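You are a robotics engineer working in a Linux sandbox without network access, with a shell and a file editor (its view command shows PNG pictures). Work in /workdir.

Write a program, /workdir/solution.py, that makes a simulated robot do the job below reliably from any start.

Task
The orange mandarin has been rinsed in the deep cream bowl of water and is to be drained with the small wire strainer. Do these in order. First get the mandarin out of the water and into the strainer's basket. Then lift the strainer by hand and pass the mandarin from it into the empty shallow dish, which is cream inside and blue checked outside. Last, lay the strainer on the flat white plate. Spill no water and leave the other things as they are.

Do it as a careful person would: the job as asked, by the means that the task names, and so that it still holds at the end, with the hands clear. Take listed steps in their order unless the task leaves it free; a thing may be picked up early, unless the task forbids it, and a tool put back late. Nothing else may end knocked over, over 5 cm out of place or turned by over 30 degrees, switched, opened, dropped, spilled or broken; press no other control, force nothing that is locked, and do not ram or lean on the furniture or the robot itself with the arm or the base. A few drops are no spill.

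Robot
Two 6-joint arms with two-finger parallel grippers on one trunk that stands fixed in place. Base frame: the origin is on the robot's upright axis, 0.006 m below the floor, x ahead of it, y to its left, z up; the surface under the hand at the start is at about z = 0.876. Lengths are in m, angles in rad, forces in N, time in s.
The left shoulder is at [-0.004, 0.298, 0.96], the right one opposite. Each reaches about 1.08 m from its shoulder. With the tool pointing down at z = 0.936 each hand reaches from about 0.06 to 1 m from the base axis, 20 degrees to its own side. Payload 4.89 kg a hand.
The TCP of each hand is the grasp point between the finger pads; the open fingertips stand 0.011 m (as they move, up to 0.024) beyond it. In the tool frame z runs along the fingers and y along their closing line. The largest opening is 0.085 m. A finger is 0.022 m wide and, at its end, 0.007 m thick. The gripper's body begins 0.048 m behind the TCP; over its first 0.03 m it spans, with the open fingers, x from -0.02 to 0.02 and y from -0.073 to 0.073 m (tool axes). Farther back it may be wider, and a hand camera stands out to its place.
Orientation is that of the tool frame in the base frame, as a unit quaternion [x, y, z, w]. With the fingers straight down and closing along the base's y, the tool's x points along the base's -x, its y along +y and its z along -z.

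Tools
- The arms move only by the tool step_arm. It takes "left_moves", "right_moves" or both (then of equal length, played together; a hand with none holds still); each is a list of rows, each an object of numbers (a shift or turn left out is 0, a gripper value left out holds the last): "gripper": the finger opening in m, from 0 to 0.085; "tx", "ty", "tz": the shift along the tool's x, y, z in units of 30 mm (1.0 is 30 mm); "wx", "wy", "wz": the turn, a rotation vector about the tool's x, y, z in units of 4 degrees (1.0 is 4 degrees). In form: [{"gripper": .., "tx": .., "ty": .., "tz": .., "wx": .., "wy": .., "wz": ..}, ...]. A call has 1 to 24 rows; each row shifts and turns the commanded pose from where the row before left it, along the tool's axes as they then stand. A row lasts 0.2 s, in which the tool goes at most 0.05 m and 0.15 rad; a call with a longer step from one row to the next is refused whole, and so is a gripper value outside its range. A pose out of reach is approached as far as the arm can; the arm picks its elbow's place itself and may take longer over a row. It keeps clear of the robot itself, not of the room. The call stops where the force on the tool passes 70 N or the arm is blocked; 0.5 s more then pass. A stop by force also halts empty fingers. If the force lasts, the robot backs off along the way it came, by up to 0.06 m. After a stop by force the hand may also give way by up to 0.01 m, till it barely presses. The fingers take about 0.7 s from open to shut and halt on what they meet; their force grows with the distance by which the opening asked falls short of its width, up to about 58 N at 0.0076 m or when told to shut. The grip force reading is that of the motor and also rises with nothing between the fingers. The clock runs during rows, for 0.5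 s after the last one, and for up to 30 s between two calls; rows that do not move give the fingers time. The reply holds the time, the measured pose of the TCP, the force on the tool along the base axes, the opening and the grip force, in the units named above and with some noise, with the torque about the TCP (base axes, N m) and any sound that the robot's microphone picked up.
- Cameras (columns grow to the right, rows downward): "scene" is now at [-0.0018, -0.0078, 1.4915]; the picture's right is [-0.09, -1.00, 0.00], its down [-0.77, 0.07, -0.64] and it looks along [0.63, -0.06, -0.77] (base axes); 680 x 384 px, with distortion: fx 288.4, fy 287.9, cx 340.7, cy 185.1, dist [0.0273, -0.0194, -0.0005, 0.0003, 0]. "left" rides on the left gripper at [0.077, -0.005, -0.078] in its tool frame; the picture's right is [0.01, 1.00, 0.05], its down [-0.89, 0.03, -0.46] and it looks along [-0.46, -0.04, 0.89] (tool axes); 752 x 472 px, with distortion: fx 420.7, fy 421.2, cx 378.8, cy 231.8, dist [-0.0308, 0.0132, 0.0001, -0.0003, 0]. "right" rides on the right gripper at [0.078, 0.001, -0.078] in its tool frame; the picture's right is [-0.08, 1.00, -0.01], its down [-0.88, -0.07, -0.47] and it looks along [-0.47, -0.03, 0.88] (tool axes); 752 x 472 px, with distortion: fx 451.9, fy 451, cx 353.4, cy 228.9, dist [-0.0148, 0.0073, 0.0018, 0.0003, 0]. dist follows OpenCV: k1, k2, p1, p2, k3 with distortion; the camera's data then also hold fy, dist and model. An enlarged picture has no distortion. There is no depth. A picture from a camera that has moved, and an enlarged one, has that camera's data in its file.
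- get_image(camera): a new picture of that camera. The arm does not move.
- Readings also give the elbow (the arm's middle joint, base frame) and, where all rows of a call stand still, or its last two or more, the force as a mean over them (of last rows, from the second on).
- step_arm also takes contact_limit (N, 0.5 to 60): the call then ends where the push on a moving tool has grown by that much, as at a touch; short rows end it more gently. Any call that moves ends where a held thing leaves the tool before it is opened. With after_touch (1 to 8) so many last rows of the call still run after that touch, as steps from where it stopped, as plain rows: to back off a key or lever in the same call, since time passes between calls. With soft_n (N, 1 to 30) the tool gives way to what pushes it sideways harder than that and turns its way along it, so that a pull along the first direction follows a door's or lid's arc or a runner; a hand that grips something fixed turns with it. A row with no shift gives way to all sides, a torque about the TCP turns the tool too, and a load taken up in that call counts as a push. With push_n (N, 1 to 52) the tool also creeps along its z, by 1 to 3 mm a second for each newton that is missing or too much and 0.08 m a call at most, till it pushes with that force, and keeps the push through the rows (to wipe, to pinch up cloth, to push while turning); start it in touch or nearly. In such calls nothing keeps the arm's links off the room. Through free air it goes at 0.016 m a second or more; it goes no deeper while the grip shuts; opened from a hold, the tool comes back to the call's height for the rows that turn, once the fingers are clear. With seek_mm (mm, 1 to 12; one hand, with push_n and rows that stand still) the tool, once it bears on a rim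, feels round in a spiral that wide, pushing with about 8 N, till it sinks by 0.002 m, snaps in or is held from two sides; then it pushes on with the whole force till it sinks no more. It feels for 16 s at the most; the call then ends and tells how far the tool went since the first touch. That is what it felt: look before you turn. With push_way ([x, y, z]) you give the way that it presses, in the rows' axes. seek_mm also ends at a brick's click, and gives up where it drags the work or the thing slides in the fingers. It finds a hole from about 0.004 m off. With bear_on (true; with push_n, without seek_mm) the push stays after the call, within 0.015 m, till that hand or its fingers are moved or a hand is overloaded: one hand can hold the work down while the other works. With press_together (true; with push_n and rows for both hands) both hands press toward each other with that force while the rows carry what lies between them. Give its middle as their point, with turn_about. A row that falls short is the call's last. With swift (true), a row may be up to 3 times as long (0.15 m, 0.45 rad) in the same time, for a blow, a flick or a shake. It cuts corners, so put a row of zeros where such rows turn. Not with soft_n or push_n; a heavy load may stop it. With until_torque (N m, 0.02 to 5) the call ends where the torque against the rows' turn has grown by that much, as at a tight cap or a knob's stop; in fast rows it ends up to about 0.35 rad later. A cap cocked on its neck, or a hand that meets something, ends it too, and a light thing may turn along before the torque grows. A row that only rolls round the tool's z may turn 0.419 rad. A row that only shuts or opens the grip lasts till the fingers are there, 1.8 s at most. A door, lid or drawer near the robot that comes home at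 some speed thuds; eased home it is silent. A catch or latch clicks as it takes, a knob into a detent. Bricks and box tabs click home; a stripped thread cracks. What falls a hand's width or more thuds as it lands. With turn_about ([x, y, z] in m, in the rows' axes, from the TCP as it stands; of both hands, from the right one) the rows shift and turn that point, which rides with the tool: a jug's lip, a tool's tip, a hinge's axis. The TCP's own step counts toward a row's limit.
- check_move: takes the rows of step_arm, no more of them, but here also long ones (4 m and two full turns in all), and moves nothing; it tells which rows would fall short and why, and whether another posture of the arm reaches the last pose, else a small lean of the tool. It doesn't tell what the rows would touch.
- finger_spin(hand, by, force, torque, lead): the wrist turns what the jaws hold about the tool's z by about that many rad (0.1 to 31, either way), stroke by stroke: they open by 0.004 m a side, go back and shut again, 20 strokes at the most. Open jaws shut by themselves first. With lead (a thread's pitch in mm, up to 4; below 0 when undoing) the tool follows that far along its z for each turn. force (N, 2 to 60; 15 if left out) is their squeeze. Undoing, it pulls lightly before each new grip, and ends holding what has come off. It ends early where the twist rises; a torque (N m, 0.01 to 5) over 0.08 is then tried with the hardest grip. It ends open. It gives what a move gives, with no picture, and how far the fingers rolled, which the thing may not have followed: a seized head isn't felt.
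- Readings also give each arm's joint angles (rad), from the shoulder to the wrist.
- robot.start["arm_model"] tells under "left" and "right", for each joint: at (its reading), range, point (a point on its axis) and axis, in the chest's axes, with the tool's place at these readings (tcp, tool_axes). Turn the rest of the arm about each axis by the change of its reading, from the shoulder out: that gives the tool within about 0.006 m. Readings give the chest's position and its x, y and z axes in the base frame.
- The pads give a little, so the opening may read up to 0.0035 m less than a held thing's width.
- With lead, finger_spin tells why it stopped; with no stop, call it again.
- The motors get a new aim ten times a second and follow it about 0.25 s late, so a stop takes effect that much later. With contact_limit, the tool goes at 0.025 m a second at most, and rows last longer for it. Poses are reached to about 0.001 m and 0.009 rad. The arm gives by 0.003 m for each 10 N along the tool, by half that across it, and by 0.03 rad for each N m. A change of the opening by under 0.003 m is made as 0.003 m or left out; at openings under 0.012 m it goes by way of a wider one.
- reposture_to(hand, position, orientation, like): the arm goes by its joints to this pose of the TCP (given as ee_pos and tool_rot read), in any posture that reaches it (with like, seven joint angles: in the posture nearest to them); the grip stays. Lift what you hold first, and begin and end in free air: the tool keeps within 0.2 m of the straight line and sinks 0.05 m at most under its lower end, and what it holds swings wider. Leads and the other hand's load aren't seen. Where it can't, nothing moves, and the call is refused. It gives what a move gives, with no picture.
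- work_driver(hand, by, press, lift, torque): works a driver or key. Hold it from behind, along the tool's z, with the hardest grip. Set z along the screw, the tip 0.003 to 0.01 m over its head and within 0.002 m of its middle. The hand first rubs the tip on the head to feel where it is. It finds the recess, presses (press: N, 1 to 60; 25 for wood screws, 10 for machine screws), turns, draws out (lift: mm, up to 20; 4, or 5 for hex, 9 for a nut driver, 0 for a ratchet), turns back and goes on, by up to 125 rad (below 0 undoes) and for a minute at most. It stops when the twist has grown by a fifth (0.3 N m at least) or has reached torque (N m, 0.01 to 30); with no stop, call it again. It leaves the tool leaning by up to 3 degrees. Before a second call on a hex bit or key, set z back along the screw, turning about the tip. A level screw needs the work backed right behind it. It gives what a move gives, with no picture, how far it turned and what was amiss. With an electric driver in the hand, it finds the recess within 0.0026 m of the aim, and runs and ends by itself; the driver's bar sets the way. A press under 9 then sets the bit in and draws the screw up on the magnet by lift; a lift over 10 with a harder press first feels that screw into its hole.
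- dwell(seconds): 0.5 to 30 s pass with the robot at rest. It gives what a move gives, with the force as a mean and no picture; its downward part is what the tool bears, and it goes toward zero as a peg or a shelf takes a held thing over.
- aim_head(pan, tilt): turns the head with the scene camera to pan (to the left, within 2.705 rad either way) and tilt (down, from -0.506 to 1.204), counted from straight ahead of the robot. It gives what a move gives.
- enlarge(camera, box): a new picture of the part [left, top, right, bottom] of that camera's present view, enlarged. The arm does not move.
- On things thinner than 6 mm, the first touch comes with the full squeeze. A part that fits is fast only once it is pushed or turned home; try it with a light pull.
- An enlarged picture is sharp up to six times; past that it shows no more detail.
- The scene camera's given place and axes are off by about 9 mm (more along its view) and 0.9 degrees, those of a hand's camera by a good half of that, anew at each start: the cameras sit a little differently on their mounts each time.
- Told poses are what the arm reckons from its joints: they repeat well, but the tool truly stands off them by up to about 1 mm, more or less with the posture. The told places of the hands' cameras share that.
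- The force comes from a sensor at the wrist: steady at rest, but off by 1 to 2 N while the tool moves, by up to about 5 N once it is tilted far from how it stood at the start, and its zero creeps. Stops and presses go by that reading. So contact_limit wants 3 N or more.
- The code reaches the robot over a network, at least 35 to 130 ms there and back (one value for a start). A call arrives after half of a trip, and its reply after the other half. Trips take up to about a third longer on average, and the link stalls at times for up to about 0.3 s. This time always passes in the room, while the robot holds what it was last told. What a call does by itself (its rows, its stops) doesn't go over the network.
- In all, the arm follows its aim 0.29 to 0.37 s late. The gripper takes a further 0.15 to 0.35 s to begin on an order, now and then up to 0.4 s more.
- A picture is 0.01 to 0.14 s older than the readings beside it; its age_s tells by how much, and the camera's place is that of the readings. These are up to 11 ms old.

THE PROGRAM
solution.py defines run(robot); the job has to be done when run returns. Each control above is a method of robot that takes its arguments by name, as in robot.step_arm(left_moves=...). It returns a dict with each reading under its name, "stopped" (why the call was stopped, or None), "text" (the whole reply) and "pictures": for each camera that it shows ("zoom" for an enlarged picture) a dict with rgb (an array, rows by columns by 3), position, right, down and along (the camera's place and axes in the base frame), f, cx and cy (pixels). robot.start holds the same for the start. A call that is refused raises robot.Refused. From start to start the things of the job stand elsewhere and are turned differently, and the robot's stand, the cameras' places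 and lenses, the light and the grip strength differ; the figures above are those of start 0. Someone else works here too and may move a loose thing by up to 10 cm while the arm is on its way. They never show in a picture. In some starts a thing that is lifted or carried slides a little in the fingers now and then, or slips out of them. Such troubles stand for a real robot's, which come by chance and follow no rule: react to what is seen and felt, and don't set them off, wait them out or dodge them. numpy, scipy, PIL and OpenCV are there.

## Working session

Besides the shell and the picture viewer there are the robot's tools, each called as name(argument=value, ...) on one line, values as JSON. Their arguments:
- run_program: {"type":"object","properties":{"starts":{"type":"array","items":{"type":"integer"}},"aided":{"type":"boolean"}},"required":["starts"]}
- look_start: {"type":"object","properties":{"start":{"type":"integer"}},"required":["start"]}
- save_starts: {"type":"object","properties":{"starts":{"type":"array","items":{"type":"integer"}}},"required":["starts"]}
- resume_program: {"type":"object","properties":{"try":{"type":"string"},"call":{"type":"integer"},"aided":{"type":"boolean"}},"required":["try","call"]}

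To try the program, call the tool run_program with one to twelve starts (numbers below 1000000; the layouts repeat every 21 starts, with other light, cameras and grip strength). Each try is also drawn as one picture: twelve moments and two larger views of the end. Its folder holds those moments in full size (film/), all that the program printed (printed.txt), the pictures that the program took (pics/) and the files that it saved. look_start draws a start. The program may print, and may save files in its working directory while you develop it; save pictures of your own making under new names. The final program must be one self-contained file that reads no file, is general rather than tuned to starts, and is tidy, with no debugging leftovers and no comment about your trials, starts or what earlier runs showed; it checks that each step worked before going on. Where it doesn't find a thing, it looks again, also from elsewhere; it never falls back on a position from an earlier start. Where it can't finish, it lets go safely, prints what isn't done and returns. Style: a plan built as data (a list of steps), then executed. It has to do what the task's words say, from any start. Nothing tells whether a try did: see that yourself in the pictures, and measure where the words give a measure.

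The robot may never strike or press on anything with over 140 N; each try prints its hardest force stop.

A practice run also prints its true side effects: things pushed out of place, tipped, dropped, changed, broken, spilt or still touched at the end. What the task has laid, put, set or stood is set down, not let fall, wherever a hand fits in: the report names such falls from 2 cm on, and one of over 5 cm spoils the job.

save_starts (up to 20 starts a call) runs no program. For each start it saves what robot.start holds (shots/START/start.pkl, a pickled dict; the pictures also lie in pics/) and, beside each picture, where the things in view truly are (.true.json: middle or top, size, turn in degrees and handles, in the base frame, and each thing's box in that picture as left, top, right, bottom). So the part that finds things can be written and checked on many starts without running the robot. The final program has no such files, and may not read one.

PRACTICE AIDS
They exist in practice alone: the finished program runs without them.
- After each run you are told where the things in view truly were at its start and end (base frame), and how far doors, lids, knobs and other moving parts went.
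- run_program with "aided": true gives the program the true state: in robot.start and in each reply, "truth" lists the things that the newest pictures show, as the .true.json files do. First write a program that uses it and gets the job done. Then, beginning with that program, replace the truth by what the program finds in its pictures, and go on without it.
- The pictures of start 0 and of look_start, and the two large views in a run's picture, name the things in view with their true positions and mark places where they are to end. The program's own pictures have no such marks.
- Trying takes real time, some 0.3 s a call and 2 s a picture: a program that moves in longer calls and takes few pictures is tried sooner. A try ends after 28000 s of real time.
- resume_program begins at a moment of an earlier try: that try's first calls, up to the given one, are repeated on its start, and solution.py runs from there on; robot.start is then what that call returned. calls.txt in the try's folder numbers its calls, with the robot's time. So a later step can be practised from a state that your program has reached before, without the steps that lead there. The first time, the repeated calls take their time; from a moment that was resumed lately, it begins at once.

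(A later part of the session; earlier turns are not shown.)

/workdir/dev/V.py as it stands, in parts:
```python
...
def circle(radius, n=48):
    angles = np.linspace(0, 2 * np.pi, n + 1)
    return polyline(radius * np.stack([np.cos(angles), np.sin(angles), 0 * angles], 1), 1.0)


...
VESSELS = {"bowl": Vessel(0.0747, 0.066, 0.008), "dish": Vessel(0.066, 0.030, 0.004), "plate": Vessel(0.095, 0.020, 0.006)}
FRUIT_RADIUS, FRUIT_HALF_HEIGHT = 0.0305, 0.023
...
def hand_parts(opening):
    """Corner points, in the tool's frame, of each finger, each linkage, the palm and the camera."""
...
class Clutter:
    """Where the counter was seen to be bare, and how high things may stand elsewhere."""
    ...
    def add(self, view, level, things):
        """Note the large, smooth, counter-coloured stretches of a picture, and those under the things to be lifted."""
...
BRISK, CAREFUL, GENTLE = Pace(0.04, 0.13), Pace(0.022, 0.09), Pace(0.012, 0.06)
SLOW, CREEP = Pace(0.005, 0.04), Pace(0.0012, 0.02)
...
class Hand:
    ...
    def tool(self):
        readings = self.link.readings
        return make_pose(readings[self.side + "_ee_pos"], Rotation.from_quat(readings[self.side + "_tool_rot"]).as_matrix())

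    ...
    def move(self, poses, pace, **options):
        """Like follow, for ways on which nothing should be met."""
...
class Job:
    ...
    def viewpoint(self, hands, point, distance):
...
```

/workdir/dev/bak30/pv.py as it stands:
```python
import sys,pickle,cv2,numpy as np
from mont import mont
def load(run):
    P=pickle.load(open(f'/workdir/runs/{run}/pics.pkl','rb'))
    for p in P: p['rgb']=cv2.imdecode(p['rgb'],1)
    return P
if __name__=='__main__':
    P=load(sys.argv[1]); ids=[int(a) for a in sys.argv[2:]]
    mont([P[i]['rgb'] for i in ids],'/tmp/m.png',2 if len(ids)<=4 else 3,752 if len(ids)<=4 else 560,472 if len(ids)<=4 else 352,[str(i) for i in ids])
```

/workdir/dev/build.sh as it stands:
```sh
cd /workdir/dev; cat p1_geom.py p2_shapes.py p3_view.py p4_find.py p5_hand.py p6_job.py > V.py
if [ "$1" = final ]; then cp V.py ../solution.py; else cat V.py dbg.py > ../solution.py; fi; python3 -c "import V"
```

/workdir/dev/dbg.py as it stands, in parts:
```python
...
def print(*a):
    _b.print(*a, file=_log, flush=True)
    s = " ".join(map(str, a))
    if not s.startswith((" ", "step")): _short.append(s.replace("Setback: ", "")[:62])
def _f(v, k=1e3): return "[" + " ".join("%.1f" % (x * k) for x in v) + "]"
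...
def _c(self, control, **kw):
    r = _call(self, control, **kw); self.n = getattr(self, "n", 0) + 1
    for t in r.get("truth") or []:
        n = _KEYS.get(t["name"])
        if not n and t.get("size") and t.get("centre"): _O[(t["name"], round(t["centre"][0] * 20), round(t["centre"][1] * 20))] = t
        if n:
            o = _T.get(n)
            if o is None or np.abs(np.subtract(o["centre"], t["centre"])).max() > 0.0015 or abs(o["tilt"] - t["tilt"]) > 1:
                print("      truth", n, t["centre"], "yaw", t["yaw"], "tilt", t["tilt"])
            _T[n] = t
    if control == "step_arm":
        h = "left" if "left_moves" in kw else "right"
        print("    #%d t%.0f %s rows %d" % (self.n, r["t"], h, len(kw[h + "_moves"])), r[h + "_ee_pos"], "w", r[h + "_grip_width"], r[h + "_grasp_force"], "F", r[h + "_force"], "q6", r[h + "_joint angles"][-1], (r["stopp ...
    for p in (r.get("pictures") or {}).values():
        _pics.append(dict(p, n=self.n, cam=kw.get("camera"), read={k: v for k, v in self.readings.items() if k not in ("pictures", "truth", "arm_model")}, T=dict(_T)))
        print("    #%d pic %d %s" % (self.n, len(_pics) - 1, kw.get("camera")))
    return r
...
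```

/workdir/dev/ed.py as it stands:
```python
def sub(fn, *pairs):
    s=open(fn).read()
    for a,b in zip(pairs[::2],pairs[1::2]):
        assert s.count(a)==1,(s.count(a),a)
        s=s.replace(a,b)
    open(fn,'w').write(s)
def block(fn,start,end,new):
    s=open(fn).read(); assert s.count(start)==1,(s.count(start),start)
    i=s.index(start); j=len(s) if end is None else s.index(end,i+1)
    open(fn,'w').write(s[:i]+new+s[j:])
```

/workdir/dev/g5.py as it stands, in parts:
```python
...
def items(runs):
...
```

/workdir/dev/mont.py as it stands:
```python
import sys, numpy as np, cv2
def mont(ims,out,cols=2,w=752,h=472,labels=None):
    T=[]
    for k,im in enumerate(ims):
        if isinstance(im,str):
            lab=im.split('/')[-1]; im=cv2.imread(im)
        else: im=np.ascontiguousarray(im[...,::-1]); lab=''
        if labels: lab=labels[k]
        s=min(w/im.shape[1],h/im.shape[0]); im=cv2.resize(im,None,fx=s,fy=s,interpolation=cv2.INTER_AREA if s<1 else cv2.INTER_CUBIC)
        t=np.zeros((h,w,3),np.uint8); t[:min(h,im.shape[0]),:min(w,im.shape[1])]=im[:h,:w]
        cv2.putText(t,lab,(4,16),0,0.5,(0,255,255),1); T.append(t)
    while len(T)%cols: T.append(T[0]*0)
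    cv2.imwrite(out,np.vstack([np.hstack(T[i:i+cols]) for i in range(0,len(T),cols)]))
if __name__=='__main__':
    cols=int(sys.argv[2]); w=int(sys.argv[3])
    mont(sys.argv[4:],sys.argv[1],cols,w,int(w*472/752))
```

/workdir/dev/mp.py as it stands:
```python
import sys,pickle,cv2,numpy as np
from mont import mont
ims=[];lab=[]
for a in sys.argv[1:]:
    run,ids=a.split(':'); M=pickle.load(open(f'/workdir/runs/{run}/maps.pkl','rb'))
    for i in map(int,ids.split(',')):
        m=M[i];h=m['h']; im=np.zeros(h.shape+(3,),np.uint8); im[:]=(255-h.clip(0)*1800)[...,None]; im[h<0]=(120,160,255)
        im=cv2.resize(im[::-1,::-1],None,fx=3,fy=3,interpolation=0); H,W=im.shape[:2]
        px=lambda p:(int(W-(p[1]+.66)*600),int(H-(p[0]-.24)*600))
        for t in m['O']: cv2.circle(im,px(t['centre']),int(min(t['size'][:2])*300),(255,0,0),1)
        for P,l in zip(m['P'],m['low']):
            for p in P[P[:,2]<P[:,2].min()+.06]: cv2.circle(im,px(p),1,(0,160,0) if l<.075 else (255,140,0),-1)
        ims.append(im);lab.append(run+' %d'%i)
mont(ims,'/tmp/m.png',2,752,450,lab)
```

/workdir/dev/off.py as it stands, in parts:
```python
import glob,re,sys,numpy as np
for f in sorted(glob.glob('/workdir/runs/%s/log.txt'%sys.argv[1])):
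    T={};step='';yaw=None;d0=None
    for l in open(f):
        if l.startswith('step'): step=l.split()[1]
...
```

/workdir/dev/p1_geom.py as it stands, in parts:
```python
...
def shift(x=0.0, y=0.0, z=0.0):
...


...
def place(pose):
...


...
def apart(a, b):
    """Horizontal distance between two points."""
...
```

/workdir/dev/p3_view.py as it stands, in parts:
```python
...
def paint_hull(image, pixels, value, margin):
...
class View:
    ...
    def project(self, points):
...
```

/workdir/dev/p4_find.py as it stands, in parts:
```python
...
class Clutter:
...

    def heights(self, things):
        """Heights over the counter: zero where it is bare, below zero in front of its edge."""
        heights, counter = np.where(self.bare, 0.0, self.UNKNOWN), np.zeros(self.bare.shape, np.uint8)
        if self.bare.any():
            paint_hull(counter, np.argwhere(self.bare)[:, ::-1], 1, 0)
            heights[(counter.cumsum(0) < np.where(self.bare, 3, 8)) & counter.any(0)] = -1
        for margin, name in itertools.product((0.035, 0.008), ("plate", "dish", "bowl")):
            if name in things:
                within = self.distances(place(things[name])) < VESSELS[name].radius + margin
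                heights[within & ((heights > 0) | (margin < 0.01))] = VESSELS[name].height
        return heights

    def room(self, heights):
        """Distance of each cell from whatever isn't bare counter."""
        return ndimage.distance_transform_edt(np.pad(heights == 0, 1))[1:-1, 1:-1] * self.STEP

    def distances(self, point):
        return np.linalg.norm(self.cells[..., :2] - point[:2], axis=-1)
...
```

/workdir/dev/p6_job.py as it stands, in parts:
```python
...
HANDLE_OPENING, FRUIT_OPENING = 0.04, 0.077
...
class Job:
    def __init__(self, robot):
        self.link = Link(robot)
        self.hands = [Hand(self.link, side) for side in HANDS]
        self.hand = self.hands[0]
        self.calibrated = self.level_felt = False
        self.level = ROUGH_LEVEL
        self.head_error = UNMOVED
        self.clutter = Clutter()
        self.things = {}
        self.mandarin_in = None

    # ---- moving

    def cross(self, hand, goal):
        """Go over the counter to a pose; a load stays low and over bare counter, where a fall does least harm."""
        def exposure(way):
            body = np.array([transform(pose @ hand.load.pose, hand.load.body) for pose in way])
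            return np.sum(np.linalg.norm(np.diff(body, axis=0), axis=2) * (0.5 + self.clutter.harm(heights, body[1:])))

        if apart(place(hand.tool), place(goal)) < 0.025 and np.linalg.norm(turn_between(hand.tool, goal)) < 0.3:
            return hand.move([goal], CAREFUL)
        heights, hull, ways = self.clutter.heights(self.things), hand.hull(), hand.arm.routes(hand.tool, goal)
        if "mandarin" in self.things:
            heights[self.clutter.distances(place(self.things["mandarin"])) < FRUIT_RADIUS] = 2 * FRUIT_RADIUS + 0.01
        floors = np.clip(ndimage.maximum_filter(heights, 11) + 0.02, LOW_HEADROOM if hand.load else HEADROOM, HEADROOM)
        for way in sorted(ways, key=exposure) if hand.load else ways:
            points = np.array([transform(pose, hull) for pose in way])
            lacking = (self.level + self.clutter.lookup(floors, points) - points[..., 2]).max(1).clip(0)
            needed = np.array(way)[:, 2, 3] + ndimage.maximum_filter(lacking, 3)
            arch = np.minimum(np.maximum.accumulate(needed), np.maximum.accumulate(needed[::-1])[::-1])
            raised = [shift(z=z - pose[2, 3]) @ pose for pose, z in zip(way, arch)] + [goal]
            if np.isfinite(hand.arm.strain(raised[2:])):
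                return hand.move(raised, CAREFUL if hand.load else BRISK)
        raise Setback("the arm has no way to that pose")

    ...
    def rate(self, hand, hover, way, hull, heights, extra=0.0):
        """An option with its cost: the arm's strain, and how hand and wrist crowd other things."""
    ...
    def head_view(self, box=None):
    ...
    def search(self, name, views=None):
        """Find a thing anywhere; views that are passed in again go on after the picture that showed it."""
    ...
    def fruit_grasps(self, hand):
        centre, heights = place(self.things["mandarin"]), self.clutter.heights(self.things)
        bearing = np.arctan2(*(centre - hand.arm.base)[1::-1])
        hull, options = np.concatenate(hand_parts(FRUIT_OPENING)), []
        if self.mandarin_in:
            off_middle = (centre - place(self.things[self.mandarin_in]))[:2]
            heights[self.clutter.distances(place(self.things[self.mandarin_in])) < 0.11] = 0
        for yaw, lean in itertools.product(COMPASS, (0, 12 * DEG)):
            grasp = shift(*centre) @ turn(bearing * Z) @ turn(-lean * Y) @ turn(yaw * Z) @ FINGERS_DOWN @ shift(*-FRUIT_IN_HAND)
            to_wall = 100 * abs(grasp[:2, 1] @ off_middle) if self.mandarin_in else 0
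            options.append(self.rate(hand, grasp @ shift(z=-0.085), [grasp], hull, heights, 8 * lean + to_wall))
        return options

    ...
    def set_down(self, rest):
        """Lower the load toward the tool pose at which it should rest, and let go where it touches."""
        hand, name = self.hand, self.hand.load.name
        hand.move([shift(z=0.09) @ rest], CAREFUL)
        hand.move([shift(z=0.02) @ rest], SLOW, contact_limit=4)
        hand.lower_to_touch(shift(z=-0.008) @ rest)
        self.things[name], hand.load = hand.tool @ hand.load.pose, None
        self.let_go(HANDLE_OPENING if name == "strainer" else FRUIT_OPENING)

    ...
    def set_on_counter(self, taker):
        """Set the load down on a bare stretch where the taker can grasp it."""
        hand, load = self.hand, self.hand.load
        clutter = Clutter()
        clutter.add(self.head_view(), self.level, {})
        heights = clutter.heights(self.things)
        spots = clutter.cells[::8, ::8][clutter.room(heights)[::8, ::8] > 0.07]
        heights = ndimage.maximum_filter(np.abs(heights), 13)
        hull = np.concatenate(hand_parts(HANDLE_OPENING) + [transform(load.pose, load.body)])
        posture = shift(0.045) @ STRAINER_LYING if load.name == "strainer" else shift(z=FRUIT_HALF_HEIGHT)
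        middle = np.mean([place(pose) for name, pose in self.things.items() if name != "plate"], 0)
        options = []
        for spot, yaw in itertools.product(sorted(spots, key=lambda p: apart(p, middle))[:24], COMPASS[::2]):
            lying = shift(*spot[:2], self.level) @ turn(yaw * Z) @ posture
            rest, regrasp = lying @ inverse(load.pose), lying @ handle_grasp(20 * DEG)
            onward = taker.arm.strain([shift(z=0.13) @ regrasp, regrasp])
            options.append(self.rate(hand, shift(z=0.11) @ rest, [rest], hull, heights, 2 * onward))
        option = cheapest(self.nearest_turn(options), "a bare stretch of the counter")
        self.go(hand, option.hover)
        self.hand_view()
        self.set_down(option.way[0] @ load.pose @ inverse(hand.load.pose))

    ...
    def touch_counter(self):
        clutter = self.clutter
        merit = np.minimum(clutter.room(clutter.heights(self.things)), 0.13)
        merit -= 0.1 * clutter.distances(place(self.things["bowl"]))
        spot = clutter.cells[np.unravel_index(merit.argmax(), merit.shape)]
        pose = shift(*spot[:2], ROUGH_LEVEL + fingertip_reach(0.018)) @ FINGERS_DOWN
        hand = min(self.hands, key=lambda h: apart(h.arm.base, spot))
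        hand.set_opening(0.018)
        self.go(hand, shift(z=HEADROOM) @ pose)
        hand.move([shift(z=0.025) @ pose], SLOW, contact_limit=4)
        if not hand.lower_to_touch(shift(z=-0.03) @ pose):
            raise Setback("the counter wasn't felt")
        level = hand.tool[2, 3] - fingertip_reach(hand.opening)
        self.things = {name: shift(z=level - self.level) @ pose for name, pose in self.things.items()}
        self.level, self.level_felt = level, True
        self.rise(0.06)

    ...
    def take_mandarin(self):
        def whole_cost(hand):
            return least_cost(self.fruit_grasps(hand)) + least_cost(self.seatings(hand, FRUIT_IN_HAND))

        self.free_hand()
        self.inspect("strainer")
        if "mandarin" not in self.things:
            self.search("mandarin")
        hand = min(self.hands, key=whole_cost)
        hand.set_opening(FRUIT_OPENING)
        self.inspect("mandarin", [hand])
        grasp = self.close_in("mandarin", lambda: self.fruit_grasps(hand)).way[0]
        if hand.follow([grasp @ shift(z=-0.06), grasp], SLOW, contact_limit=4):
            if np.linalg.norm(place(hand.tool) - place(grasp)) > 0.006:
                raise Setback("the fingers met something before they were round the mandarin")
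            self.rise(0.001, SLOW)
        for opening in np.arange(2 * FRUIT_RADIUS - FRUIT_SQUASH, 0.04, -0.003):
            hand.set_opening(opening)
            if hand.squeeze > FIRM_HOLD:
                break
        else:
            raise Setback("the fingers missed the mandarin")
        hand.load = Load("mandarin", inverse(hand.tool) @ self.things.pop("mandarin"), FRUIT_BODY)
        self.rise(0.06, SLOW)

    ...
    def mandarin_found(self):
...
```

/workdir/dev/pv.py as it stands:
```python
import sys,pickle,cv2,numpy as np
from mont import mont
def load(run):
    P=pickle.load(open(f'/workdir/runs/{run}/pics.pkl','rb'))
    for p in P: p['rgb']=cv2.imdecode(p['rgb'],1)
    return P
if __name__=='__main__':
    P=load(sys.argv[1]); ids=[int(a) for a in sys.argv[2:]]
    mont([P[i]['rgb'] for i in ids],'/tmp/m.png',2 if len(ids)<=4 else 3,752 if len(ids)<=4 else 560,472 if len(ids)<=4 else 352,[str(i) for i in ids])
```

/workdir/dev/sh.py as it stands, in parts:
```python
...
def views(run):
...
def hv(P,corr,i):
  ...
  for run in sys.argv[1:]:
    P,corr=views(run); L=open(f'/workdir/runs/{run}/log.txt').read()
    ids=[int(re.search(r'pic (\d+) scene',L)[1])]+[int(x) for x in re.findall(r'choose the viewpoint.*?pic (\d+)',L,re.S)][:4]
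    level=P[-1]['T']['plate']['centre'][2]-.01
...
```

```bash
cd /workdir; python3 dev/off.py '032_*'; python3 dev/slips.py '032*'; python3 dev/st.py '032*' 520; for f in runs/032_*/log.txt; do awk '/step: find the other/{f=1} /step: take the mand/{exit} f&&/spot.*True/{print $2,$7,$8,$9,$10}' $f | tr '\n' ';'; echo; done; grep -H "carry" runs/032_*/log.txt | cut -c15-150 | sed 's/.log.txt: *carry//'; cd dev; python3 mp.py 032_start1003:1,3 032_start1018:1,3 032_start1022:1 032_start1021:3
```

```text
032_start1003 along 23 across -3 z 12 tilt 177 | dish along 5 across 2
032_start1018 along 24 across 5 z 12 tilt 176 | dish along 0 across 0
032_start1021 along 12 across -14 z 12 tilt 177 | dish along -4 across 2
032_start1022 along 8 across -13 z 12 tilt 177 | dish along -5 across -1
032_start1023 along 10 across -1 z 12 tilt 177 | dish along -4 across -0
032_start1024 along 14 across -11 z 12 tilt 177 | dish along -2 across -1
== 032_start1003
      truth strainer [0.52, -0.338, 0.913] yaw -90.0 tilt 3
    #102 t189 left rows 6 [0.5203, -0.3099, 0.9217] w 0.018 18.0 F [0.7, -0.4, -1.8] q6 2.379 
      truth strainer [0.53, -0.28, 0.887] yaw -92.0 tilt 3
    #104 t191 left rows 24 [0.5573, -0.2287, 0.9524] w 0.0 19.5 F [0.3, -0.7, -1.0] q6 2.3 stopped in row 7 (left hand): the held thing left the tool;
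== 032_start1021
      truth strainer [0.511, -0.106, 0.891] yaw 35.0 tilt 3
    #61 t102 left rows 1 [0.4885, -0.1205, 0.9057] w 0.0178 42.8 F [-0.3, -0.7, 1.1] q6 -1.698 
      truth mandarin [0.536, -0.082, 0.916] yaw -90.0 tilt 11
      truth strainer [0.503, -0.108, 0.891] yaw 35.0 tilt 3
    #62 t104 left rows 6 [0.4883, -0.1205, 0.9308] w 0.0 32.5 F [-0.3, -0.2, 0.2] q6 -1.698 stopped in row 6 (left hand): the held thing left the tool
start1003 |get |find m |feel |find m d100 p100 s83 |take s95 m m |set s89 s86 s95 s91 m |lift s100 s100 g92 |tip g92 d96 g90 d92 g92 g95 d100 g97 g91 d85 m |take g91 g86 s91 s98 s91 g89 |lay <<stopped in row 7 (left hand): the held th>> <<the strainer is no longer in the hand>> !m d95 m |take s72 !s4 !s15 s90 s88 s93 s93 g92 |lay g86 p92 g88 p93 p94 s81 |withdraw
start1018 |get |find m |feel |find m d100 p100 s100 |take s92 m m |set s96 s86 s83 s85 m |lift s94 s96 s100 g93 |tip g91 d92 g94 g93 d93 g95 g96 d90 m |take g95 g97 s82 s81 s96 g100 |lay g93 p96 p97 s86 |withdraw
start1021 |get |find m |feel |find m d100 p100 s95 |take s88 m m |set s91 s98 s93 s93 m |lift s85 s92 <<stopped in row 6 (left hand): the held th>> <<the strainer is no longer in the hand>> s80 s89 m |lift s95 s91 g76 |tip g87 d86 g87 g79 d75 g85 g86 d100 m |take g94 g94 |lay g96 p91 p93 s89 |withdraw
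start1022 |get |find m |feel |find m d94 p100 s95 |take s88 m m |set s94 s86 s81 s81 m |lift s100 s96 g90 |tip g90 d92 g90 g90 !d18 g88 g90 d82 m |take g91 g90 s96 s91 s98 g97 |lay g92 p99 p86 s83 |withdraw
start1023 |get |find m |feel |find m d98 p100 s87 |take s90 m m |set s88 s83 s92 s94 m |lift s98 s100 g84 |tip g88 d92 g88 g90 !d42 g91 g91 d98 m |take g90 g91 |lay g96 p100 p94 s89 |withdraw
start1024 |get |find m |feel |find m d85 p100 s90 |take s93 m m |set s90 s83 s95 s95 m |lift s89 s93 g85 |tip g87 d84 g87 g81 d71 g96 g96 d88 m |take g96 g96 s92 s96 s98 g90 |lay g87 p99 p92 s81 |withdraw
bowl err [1.6 -1.6 32.2];mandarin err [2.8 -0.8 0.2];dish err [-1.9 -7.8 15.2];plate err [11.8 -4.8 10.2];strainer err [-7.4 -8.9 2.6];
bowl err [-0.2 -0.4 32.3];mandarin err [-0.1 0.2 -0.7];dish err [-2.5 -0.4 14.3];plate err [-3.2 -1.2 10.3];strainer err [-3.8 0.6 -1.1];
bowl err [-0.8 1.2 32.7];mandarin err [-0.3 0.5 -0.3];dish err [-4.4 1.9 14.7];plate err [-2.4 -3.8 10.7];strainer err [-7.2 3.1 -2.4];
bowl err [1.2 1.5 32.7];mandarin err [1.8 0.9 0.7];dish err [-3.6 1.2 15.7];plate err [2.6 0.3 10.7];strainer err [-2.8 3.1 -0.9];
bowl err [-0.2 -0.8 32.2];mandarin err [0.4 0.3 0.2];dish err [-3.0 -1.6 15.2];plate err [0.3 -1.4 10.2];strainer err [-3.6 -0.7 -0.8];
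bowl err [0.9 0.8 32.0];mandarin err [1.3 0.0 0.0];dish err [-2.0 -2.4 15.0];plate err [-0.8 -2.0 10.0];strainer err [-3.0 -0.8 1.7];
1003 mandarin low 9 9 9 7 7 7 7 7 7 7 7 7 7 7 7 7 7 7 7 7 7 [(18, 'cereal bowl'), (48, 'checked dish'), (104, 'enamel mu
1003 strainer low 5 5 5 5 5 5 9 9 9 9 8 [(23, 'enamel mug'), (28, 'checked dish'), (49, 'enamel mug')]
1003 strainer low 6 [(28, 'checked dish'), (44, 'enamel mug'), (48, 'enamel mug')]
1003 strainer low 9 9 9 9 9 9 9 9 9 9 9 [(49, 'enamel mug'), (62, 'checked dish'), (64, 'enamel mug')]
1003 strainer low 8 9 9 9 10 10 10 10 11 11 11 [(56, 'enamel mug'), (83, 'checked dish'), (132, 'milk pan')]
1003 strainer low 5 5 5 6 11 12 12 12 12 12 12 [(33, 'checked dish'), (34, 'enamel mug'), (38, 'enamel mug')]
1003 strainer low 5 5 5 5 11 12 12 12 12 12 12 [(35, 'checked dish'), (36, 'enamel mug'), (38, 'enamel mug')]
1003 strainer low 12 [(84, 'sugar bowl lid'), (97, 'side plate'), (97, 'sugar bowl')]
1018 mandarin low 9 9 9 9 8 8 8 8 8 8 8 [(18, 'cereal bowl'), (60, 'checked dish'), (74, 'enamel mug')]
1018 strainer low 5 5 5 5 5 5 5 5 5 6 6 [(20, 'checked dish'), (38, 'cereal bowl'), (66, 'milk pan')]
1018 strainer low 9 9 9 9 9 9 9 9 9 9 9 [(62, 'checked dish'), (66, 'cereal bowl'), (125, 'enamel mug')]
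1018 strainer low 8 9 9 9 9 10 10 10 11 11 11 [(41, 'cereal bowl'), (59, 'checked dish'), (123, 'enamel mug')]
1018 strainer low 5 5 5 5 6 11 11 11 11 11 12 [(58, 'enamel mug'), (63, 'cereal bowl'), (88, 'side plate')]
1021 mandarin low 9 9 9 9 9 8 8 8 8 8 8 8 8 8 8 8 8 8 8 8 8 [(19, 'cereal bowl'), (53, 'checked dish'), (101, 'enamel mu
1021 strainer low 5 5 6 6 6 6 6 5 5 6 6 [(21, 'checked dish'), (40, 'cereal bowl'), (98, 'enamel mug')]
1021 strainer low 9 9 9 9 9 9 9 9 9 9 9 [(41, 'cereal bowl'), (63, 'checked dish'), (102, 'enamel mug')]
1021 strainer low 7 9 9 10 11 12 12 12 11 11 12 [(27, 'cereal bowl'), (54, 'checked dish'), (55, 'enamel mug')]
1022 mandarin low 9 9 9 9 8 8 8 8 8 8 8 [(19, 'cereal bowl'), (37, 'enamel mug'), (50, 'checked dish')]
1022 strainer low 5 5 6 6 6 5 5 5 5 6 6 [(22, 'checked dish'), (48, 'enamel mug'), (57, 'cereal bowl')]
1022 strainer low 9 9 9 9 9 9 9 9 9 9 9 [(49, 'enamel mug'), (63, 'checked dish'), (81, 'cereal bowl')]
1022 strainer low 9 9 9 9 10 10 10 10 11 11 11 [(49, 'enamel mug'), (77, 'checked dish'), (86, 'enamel mug')]
1022 strainer low 5 5 5 5 10 11 12 12 12 12 12 [(29, 'enamel mug'), (32, 'checked dish'), (36, 'enamel mug')]
1023 mandarin low 9 9 9 9 8 8 8 8 8 8 8 [(18, 'cereal bowl'), (30, 'enamel mug'), (49, 'checked dish')]
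1023 strainer low 5 5 5 5 5 5 5 5 5 5 8 [(21, 'checked dish'), (32, 'cereal bowl'), (37, 'enamel mug')]
1023 strainer low 9 9 9 9 9 9 9 9 9 9 9 [(32, 'cereal bowl'), (49, 'enamel mug'), (63, 'checked dish')]
1023 strainer low 9 10 11 12 12 12 12 11 11 12 12 [(32, 'cereal bowl'), (49, 'enamel mug'), (50, 'enamel mug')]
1024 mandarin low 9 9 9 7 7 7 7 7 7 7 7 7 7 7 7 7 7 7 7 7 7 [(18, 'cereal bowl'), (48, 'checked dish'), (104, 'enamel mu
1024 strainer low 5 5 5 5 5 5 5 9 9 9 8 [(21, 'enamel mug'), (24, 'checked dish'), (49, 'enamel mug')]
1024 strainer low 10 10 10 10 10 10 10 10 10 10 10 [(42, 'enamel mug'), (59, 'enamel mug'), (66, 'checked dish')]
1024 strainer low 9 9 9 10 10 10 10 10 11 11 11 [(49, 'enamel mug'), (77, 'checked dish'), (96, 'milk pan')]
1024 strainer low 5 5 11 12 12 12 12 12 12 12 12 [(36, 'enamel mug'), (38, 'enamel mug'), (53, 'sugar bowl lid')]
```

View /tmp/m.png

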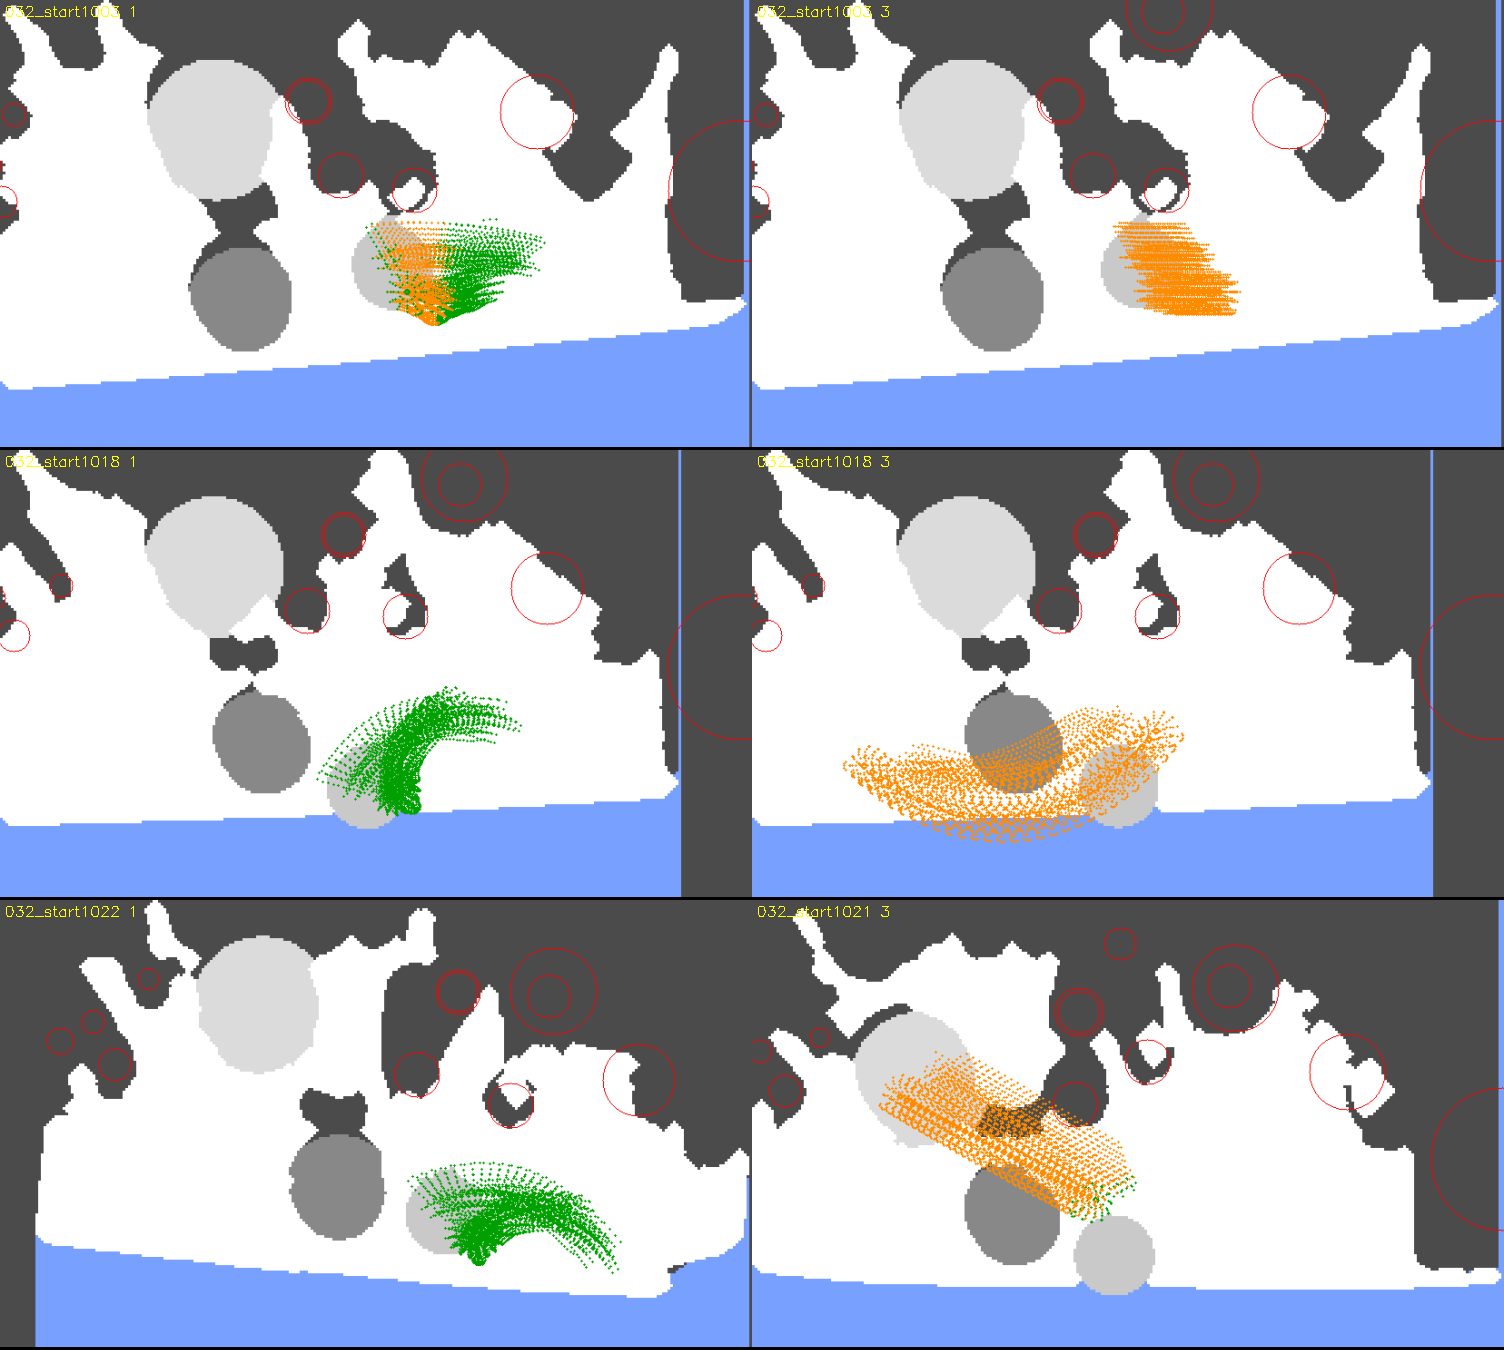

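```bash
cd /workdir/dev; python3 - <<'E'
import pickle
M=pickle.load(open('/workdir/runs/031_start1003/maps.pkl','rb'))
for m in M: print([(t['centre'],t['yaw']) for t in m['O'] if 'mug' in t['name']])
E
awk '/Setback: the strainer is no/{f=1} f{print; n++} n>125{exit}' ../runs/031_start1003/log.txt | grep -v " pic \|truth mand" | cut -c1-135 | sed -n '28,75p'
cat > sh2.py <<'E'
from sh import *
ims=[];lab=[]
for run in sys.argv[1:]:
    P,corr=views(run); L=open(f'/workdir/runs/{run}/log.txt').read(); L=L[L.index('find the other'):]
    sc=[int(x) for x in re.findall(r'pic (\d+) scene',L)]
    ids=[sc[2],sc[3]]+[int(x) for x in re.findall(r'choose the viewpoint.*?pic (\d+)',L,re.S)][1:2]
    level=P[-1]['T']['plate']['centre'][2]-.01
    for i in ids:
        v=hv(P,corr,i); C=Clutter(); C.add(v,level,{}); im=P[i]['rgb'].copy()
        k=3 if i==ids[0] else 1; im=cv2.resize(im,None,fx=k,fy=k)
        for q in v.project(C.cells[C.bare]+level*Z)*k: cv2.circle(im,(int(q[0]),int(q[1])),1,(0,255,0),-1)
        if k==3: im=im[240:720,620:1400]
        ims.append(im);lab.append(run+' %d'%i)
mont(ims,'/tmp/m.png',3,560,352,lab)
E
python3 sh2.py 032_start1018 032_start1003 032_start1022
```

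```text
[([0.738, 0.095, 0.904], -147.0), ([0.711, -0.04, 0.904], -85.0)]
[([0.738, 0.095, 0.904], -147.0), ([0.711, -0.04, 0.904], -85.0)]
[([0.738, 0.095, 0.904], -147.0), ([0.711, -0.04, 0.904], -85.0)]
[([0.738, 0.095, 0.904], -147.0), ([0.711, -0.04, 0.904], -85.0), ([0.711, -0.01, 0.904], -83.0)]
[([0.738, 0.095, 0.904], -147.0), ([0.711, -0.04, 0.904], -85.0), ([0.711, -0.01, 0.904], -83.0)]
[([0.738, 0.095, 0.904], -147.0), ([0.711, -0.04, 0.904], -85.0), ([0.711, -0.01, 0.904], -83.0)]
[([0.738, 0.095, 0.904], -147.0), ([0.711, -0.04, 0.904], -85.0), ([0.711, -0.01, 0.904], -83.0)]
    #78 t125 right rows 1 [0.5347, -0.1301, 0.8971] w 0.0592 10.6 F [-0.1, -0.1, 2.5] q6 0.023 
    #79 t128 right rows 13 [0.5346, -0.1305, 0.9561] w 0.0592 9.7 F [0.5, -0.2, -0.7] q6 0.023 
  grip mandarin [-0.1 -0.3 10.2]  err [-0.2 -0.8 -0.1] None
step: set the mandarin in the basket
  choose the strainer right 0.07 of 44
  carry mandarin low 6 6 6 6 6 6 6 6 6 6 6 [(8, 'enamel mug'), (47, 'checked dish'), (81, 'milk pan')]
    #81 t131 right rows 8 [0.6396, -0.096, 0.9638] w 0.0592 10.3 F [-0.9, 0.4, -0.9] q6 0.234 
  grip mandarin [-0.1 -0.3 10.2]  err [-1.2 -0.3 -0.1] None
  spot strainer True [657.3 -104.7 880.6] err [0.3 0.3 -6.4] ypr [164.8 -15.5 -3.6] [(0.82, 1.0), (0.83, 1.0)]
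    #83 t134 right rows 9 [0.6189, -0.0952, 0.9334] w 0.0592 10.6 F [-0.3, 0.1, -0.6] q6 0.239 
  grip mandarin [-0.1 -0.3 10.2]  err [-0.5 -0.2 0.5] None
  spot strainer True [658.9 -105.1 881.4] err [1.9 -0.1 -5.6] ypr [164.5 -14.0 -2.6] [(0.77, 1.0), (0.75, 1.0)]
      truth strainer [0.657, -0.104, 0.887] yaw 164.0 tilt 1
    #85 t137 right rows 14 [0.6196, -0.0966, 0.9249] w 0.0592 10.4 F [-0.6, 0.1, 0.5] q6 0.237 stopped in row 11 (right hand): the forc
      truth strainer [0.656, -0.105, 0.888] yaw 163.0 tilt 3
    #86 t139 right rows 4 [0.6196, -0.0966, 0.9249] w 0.0745 0.0 F [-0.6, 0.3, 0.3] q6 0.237 
    #87 t140 right rows 1 [0.6196, -0.0966, 0.9249] w 0.0775 0.1 F [-0.6, 0.4, 0.2] q6 0.237 
    #88 t142 right rows 6 [0.6272, -0.1002, 0.9535] w 0.0775 0.1 F [-1.3, 0.5, -0.1] q6 0.23 
    #89 t144 right rows 5 [0.6269, -0.1002, 1.0035] w 0.0775 0.1 F [-0.8, 0.1, -0.4] q6 0.23 
  choose the viewpoint right 0.09 of 68
    #90 t146 right rows 5 [0.6619, -0.0975, 1.1015] w 0.0775 0.2 F [0.2, -0.3, -0.1] q6 0.332 
  spot strainer True [655.7 -105.9 884.0] err [-0.3 -0.9 -4.0] ypr [163.9 -11.7 1.0] [(0.93, 1.01), (0.93, 1.01)]
  spot strainer True [655.8 -105.9 884.3] err [-0.2 -0.9 -3.7] ypr [163.9 -12.5 -1.8] [(0.95, 1.01), (0.91, 1.0)]
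  spot mandarin True [612.9 -93.0 908.8] err [-1.1 -0.0 -2.2] in strainer [(0.95, 1.01), (0.91, 1.0)]
step: lift the strainer
    #92 t148 right rows 1 [0.6619, -0.0976, 1.1014] w 0.0405 0.1 F [0.2, -0.3, -0.1] q6 0.332 
  choose the strainer right 4.08 of 15
    #93 t151 right rows 8 [0.708, -0.1213, 0.9488] w 0.0405 0.1 F [-1.4, 0.5, 0.4] q6 0.429 
  spot strainer True [654.4 -105.1 886.6] err [-1.6 -0.1 -1.4] ypr [163.7 -11.1 -1.8] [(1.0, 1.0), (1.0, 1.0)]
    #95 t154 right rows 12 [0.683, -0.1135, 0.8971] w 0.0405 0.0 F [-0.8, 0.7, 0.6] q6 0.452 
  spot strainer True [655.5 -105.9 886.7] err [-0.5 -0.9 -1.3] ypr [163.9 -10.7 -2.5] [(1.0, 1.0), (1.0, 1.0)]
    #97 t157 right rows 6 [0.6831, -0.1137, 0.8971] w 0.018 18.0 F [-1.0, 0.4, 0.8] q6 0.454 
    #98 t158 right rows 1 [0.6831, -0.1137, 0.8971] w 0.018 18.3 F [-1.0, 0.3, 0.8] q6 0.454 
      truth strainer [0.656, -0.105, 0.913] yaw 163.0 tilt 3
    #99 t160 right rows 6 [0.6832, -0.1137, 0.9222] w 0.018 18.2 F [-1.2, 0.7, -1.4] q6 0.454 
  grip strainer [70.1 0.4 18.4] [3.8 -0.3 -0.5] err [0.5 -0.7 0.3] [(0.91, 1.0)]
step: tip the mandarin into the dish
  choose the dish right 0.09 of 10
  carry strainer low 11 12 12 11 11 10 10 10 9 9 6 [(27, 'checked dish'), (28, 'enamel mug'), (37, 'enamel mug')]
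      truth strainer [0.566, 0.005, 0.955] yaw -150.0 tilt 20
    #101 t165 right rows 17 [0.587, 0.017, 0.9727] w 0.018 17.5 F [0.2, 0.0, -1.1] q6 -0.026 
  grip strainer [70.1 0.4 18.4] [3.8 -0.3 -0.5] err [0.5 0.1 0.5] [(0.96, 1.0)]
  spot dish True [564.5 3.6 893.9] err [-0.5 -0.4 14.9] [(1.0, 1.0)]
  grip strainer [70.1 0.4 18.4] [3.8 -0.3 -0.5] err [0.5 0.1 0.5] [(0.96, 1.0)]
      truth strainer [0.615, 0.033, 0.973] yaw -150.0 tilt 40
    #104 t168 right rows 9 [0.629, 0.0413, 0.9971] w 0.018 17.7 F [1.1, 0.1, -1.3] q6 -0.026 
  grip strainer [70.1 0.4 18.4] [3.8 -0.3 -0.5] err [-0.1 0.0 -0.2] [(0.96, 1.0)]
  spot dish True [563.9 3.4 893.9] err [-1.1 -0.6 14.9] [(0.67, 1.0), (0.27, 1.0), (0.12, 1.0)]
```

View /tmp/m.png

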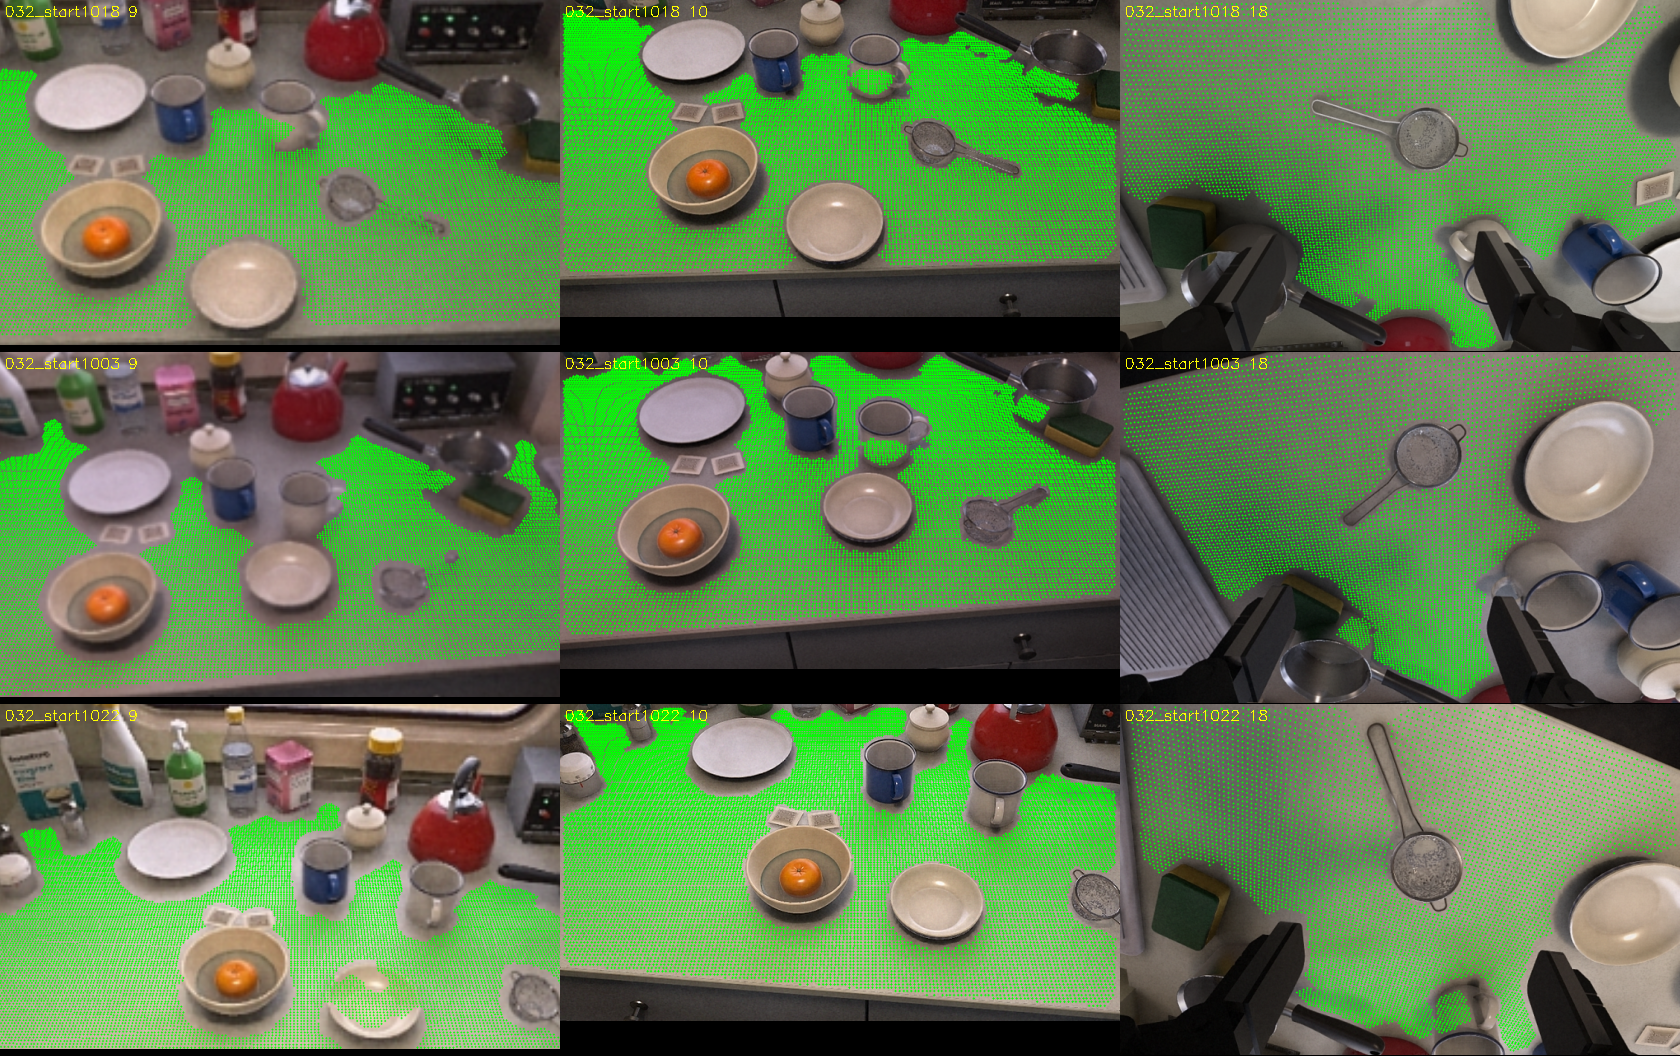

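```bash
cd /workdir/dev; cat > /tmp/e.py <<'E'
import sys; sys.path.insert(0,'/workdir/dev')
from ed import *
block('p4_find.py','    def heights(self, things):','    def room(self','''    def heights(self, things):
        """Heights over the counter: zero where it is bare, below zero in front of its edge."""
        # A narrow smooth patch may as well be the side of a pale mug.
        bare = cv2.morphologyEx(np.uint8(self.bare), cv2.MORPH_OPEN, cv2.getStructuringElement(cv2.MORPH_ELLIPSE, (13, 13))) > 0
        heights, counter = np.where(bare, 0.0, self.UNKNOWN), np.zeros(bare.shape, np.uint8)
        if bare.any():
            paint_hull(counter, np.argwhere(bare)[:, ::-1], 1, 0)
            heights[(counter.cumsum(0) < np.where(bare, 3, 12)) & counter.any(0)] = -1
        for margin, name in itertools.product((0.035, 0.008), ("plate", "dish", "bowl")):
            if name in things:
                within = self.distances(place(things[name])) < VESSELS[name].radius + margin
                heights[within & ((heights > 0) | (margin < 0.01))] = VESSELS[name].height
        if "mandarin" in things:
            heights[self.distances(place(things["mandarin"])) < FRUIT_RADIUS] = 2 * FRUIT_RADIUS + 0.01
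        return heights

''')
sub('p6_job.py','''        if "mandarin" in self.things:
            heights[self.clutter.distances(place(self.things["mandarin"])) < FRUIT_RADIUS] = 2 * FRUIT_RADIUS + 0.01
''','','''        hull, options = np.concatenate(hand_parts(FRUIT_OPENING)), []
        if self.mandarin_in:
''','''        hull, options = np.concatenate(hand_parts(FRUIT_OPENING)), []
        heights[self.clutter.distances(centre) < 0.05] = 0
        if self.mandarin_in:
''','''        clutter = Clutter()
        clutter.add(self.head_view(), self.level, {})
        heights = clutter.heights(self.things)
        spots = clutter.cells[::8, ::8][clutter.room(heights)[::8, ::8] > 0.07]
''','''        heights = self.clutter.heights(self.things)
        spots = self.clutter.cells[::8, ::8][self.clutter.room(heights)[::8, ::8] > 0.08]
''','''        middle = np.mean([place(pose) for name, pose in self.things.items() if name != "plate"], 0)
''','''        here = place(hand.tool)
''','key=lambda p: apart(p, middle))[:24]','key=lambda p: apart(p, here))[:36]',
'''            options.append(self.rate(hand, shift(z=0.11) @ rest, [rest], hull, heights, 2 * onward))
''','''            options.append(self.rate(hand, shift(z=0.06) @ rest, [rest], hull, heights, 2 * onward + 3 * apart(spot, here)))
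''','''        hand.move([shift(z=0.09) @ rest], CAREFUL)
        hand.move([shift(z=0.02) @ rest], SLOW, contact_limit=4)
''','''        hand.move([shift(z=hand.tool[2, 3] - rest[2, 3]) @ rest, shift(z=0.02) @ rest], SLOW, contact_limit=4)
''','''        clutter = self.clutter
        merit = np.minimum(clutter.room(clutter.heights(self.things)), 0.13)
        merit -= 0.1 * clutter.distances(place(self.things["bowl"]))
        spot = clutter.cells[''','''        merit = np.minimum(self.clutter.room(self.clutter.heights(self.things)), 0.13)
        merit -= 0.1 * self.clutter.distances(place(self.things["bowl"]))
        spot = self.clutter.cells[''','''        if "mandarin" not in self.things:
            self.search("mandarin")
        hand = min(self.hands, key=whole_cost)''','''        if not self.mandarin_found():
            self.search("mandarin")
        hand = min(self.hands, key=whole_cost)''')
sub('dbg.py','''        if not n and t.get("size") and t.get("centre"): _O[(t["name"], round(t["centre"][0] * 20), round(t["centre"][1] * 20))] = t
''','''        if not n and t.get("size") and t.get("centre"):
            same = [k for k in _O if k[0] == t["name"] and apart(_O[k]["centre"], t["centre"]) < 0.095]
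            if not same: _O[(t["name"], len(_O))] = t
            else:
                k = min(same, key=lambda k: apart(_O[k]["centre"], t["centre"]))
                if apart(_O[k]["centre"], t["centre"]) > 0.003: print("MOVED", t["name"], _f(np.subtract(t["centre"], _O[k]["centre"]))); _O[k] = t
''')
E
python3 /tmp/e.py && bash build.sh; grep -n "def handle_grasps" -A12 p6_job.py
```

```text
328:    def handle_grasps(self, hand, leans, favourite):
329-        strainer, heights = self.things["strainer"], self.clutter.heights(self.things)
330-        unrolled = strainer @ turn(-np.arctan2(strainer[2, 1], strainer[2, 2]) * X)
331-        hull, options = np.concatenate(hand_parts(HANDLE_OPENING)), []
332-        for lean, skew in itertools.product(leans, (0, -8, 8, -16, 16)):
333-            grasp = unrolled @ handle_grasp(lean * DEG, skew * DEG)
334-            options.append(self.rate(hand, grasp @ shift(z=-0.06), [grasp], hull, heights,
335-                                     0.05 * abs(lean - favourite) + 0.25 * abs(skew)))
336-        return options
337-
338-    def pourings(self, hand, grip):
339-        """Ways to tip the basket over its nose, skimming the dish's floor, with the strainer held at grip."""
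340-        dish, heights = VESSELS["dish"], self.clutter.heights(self.things)
```

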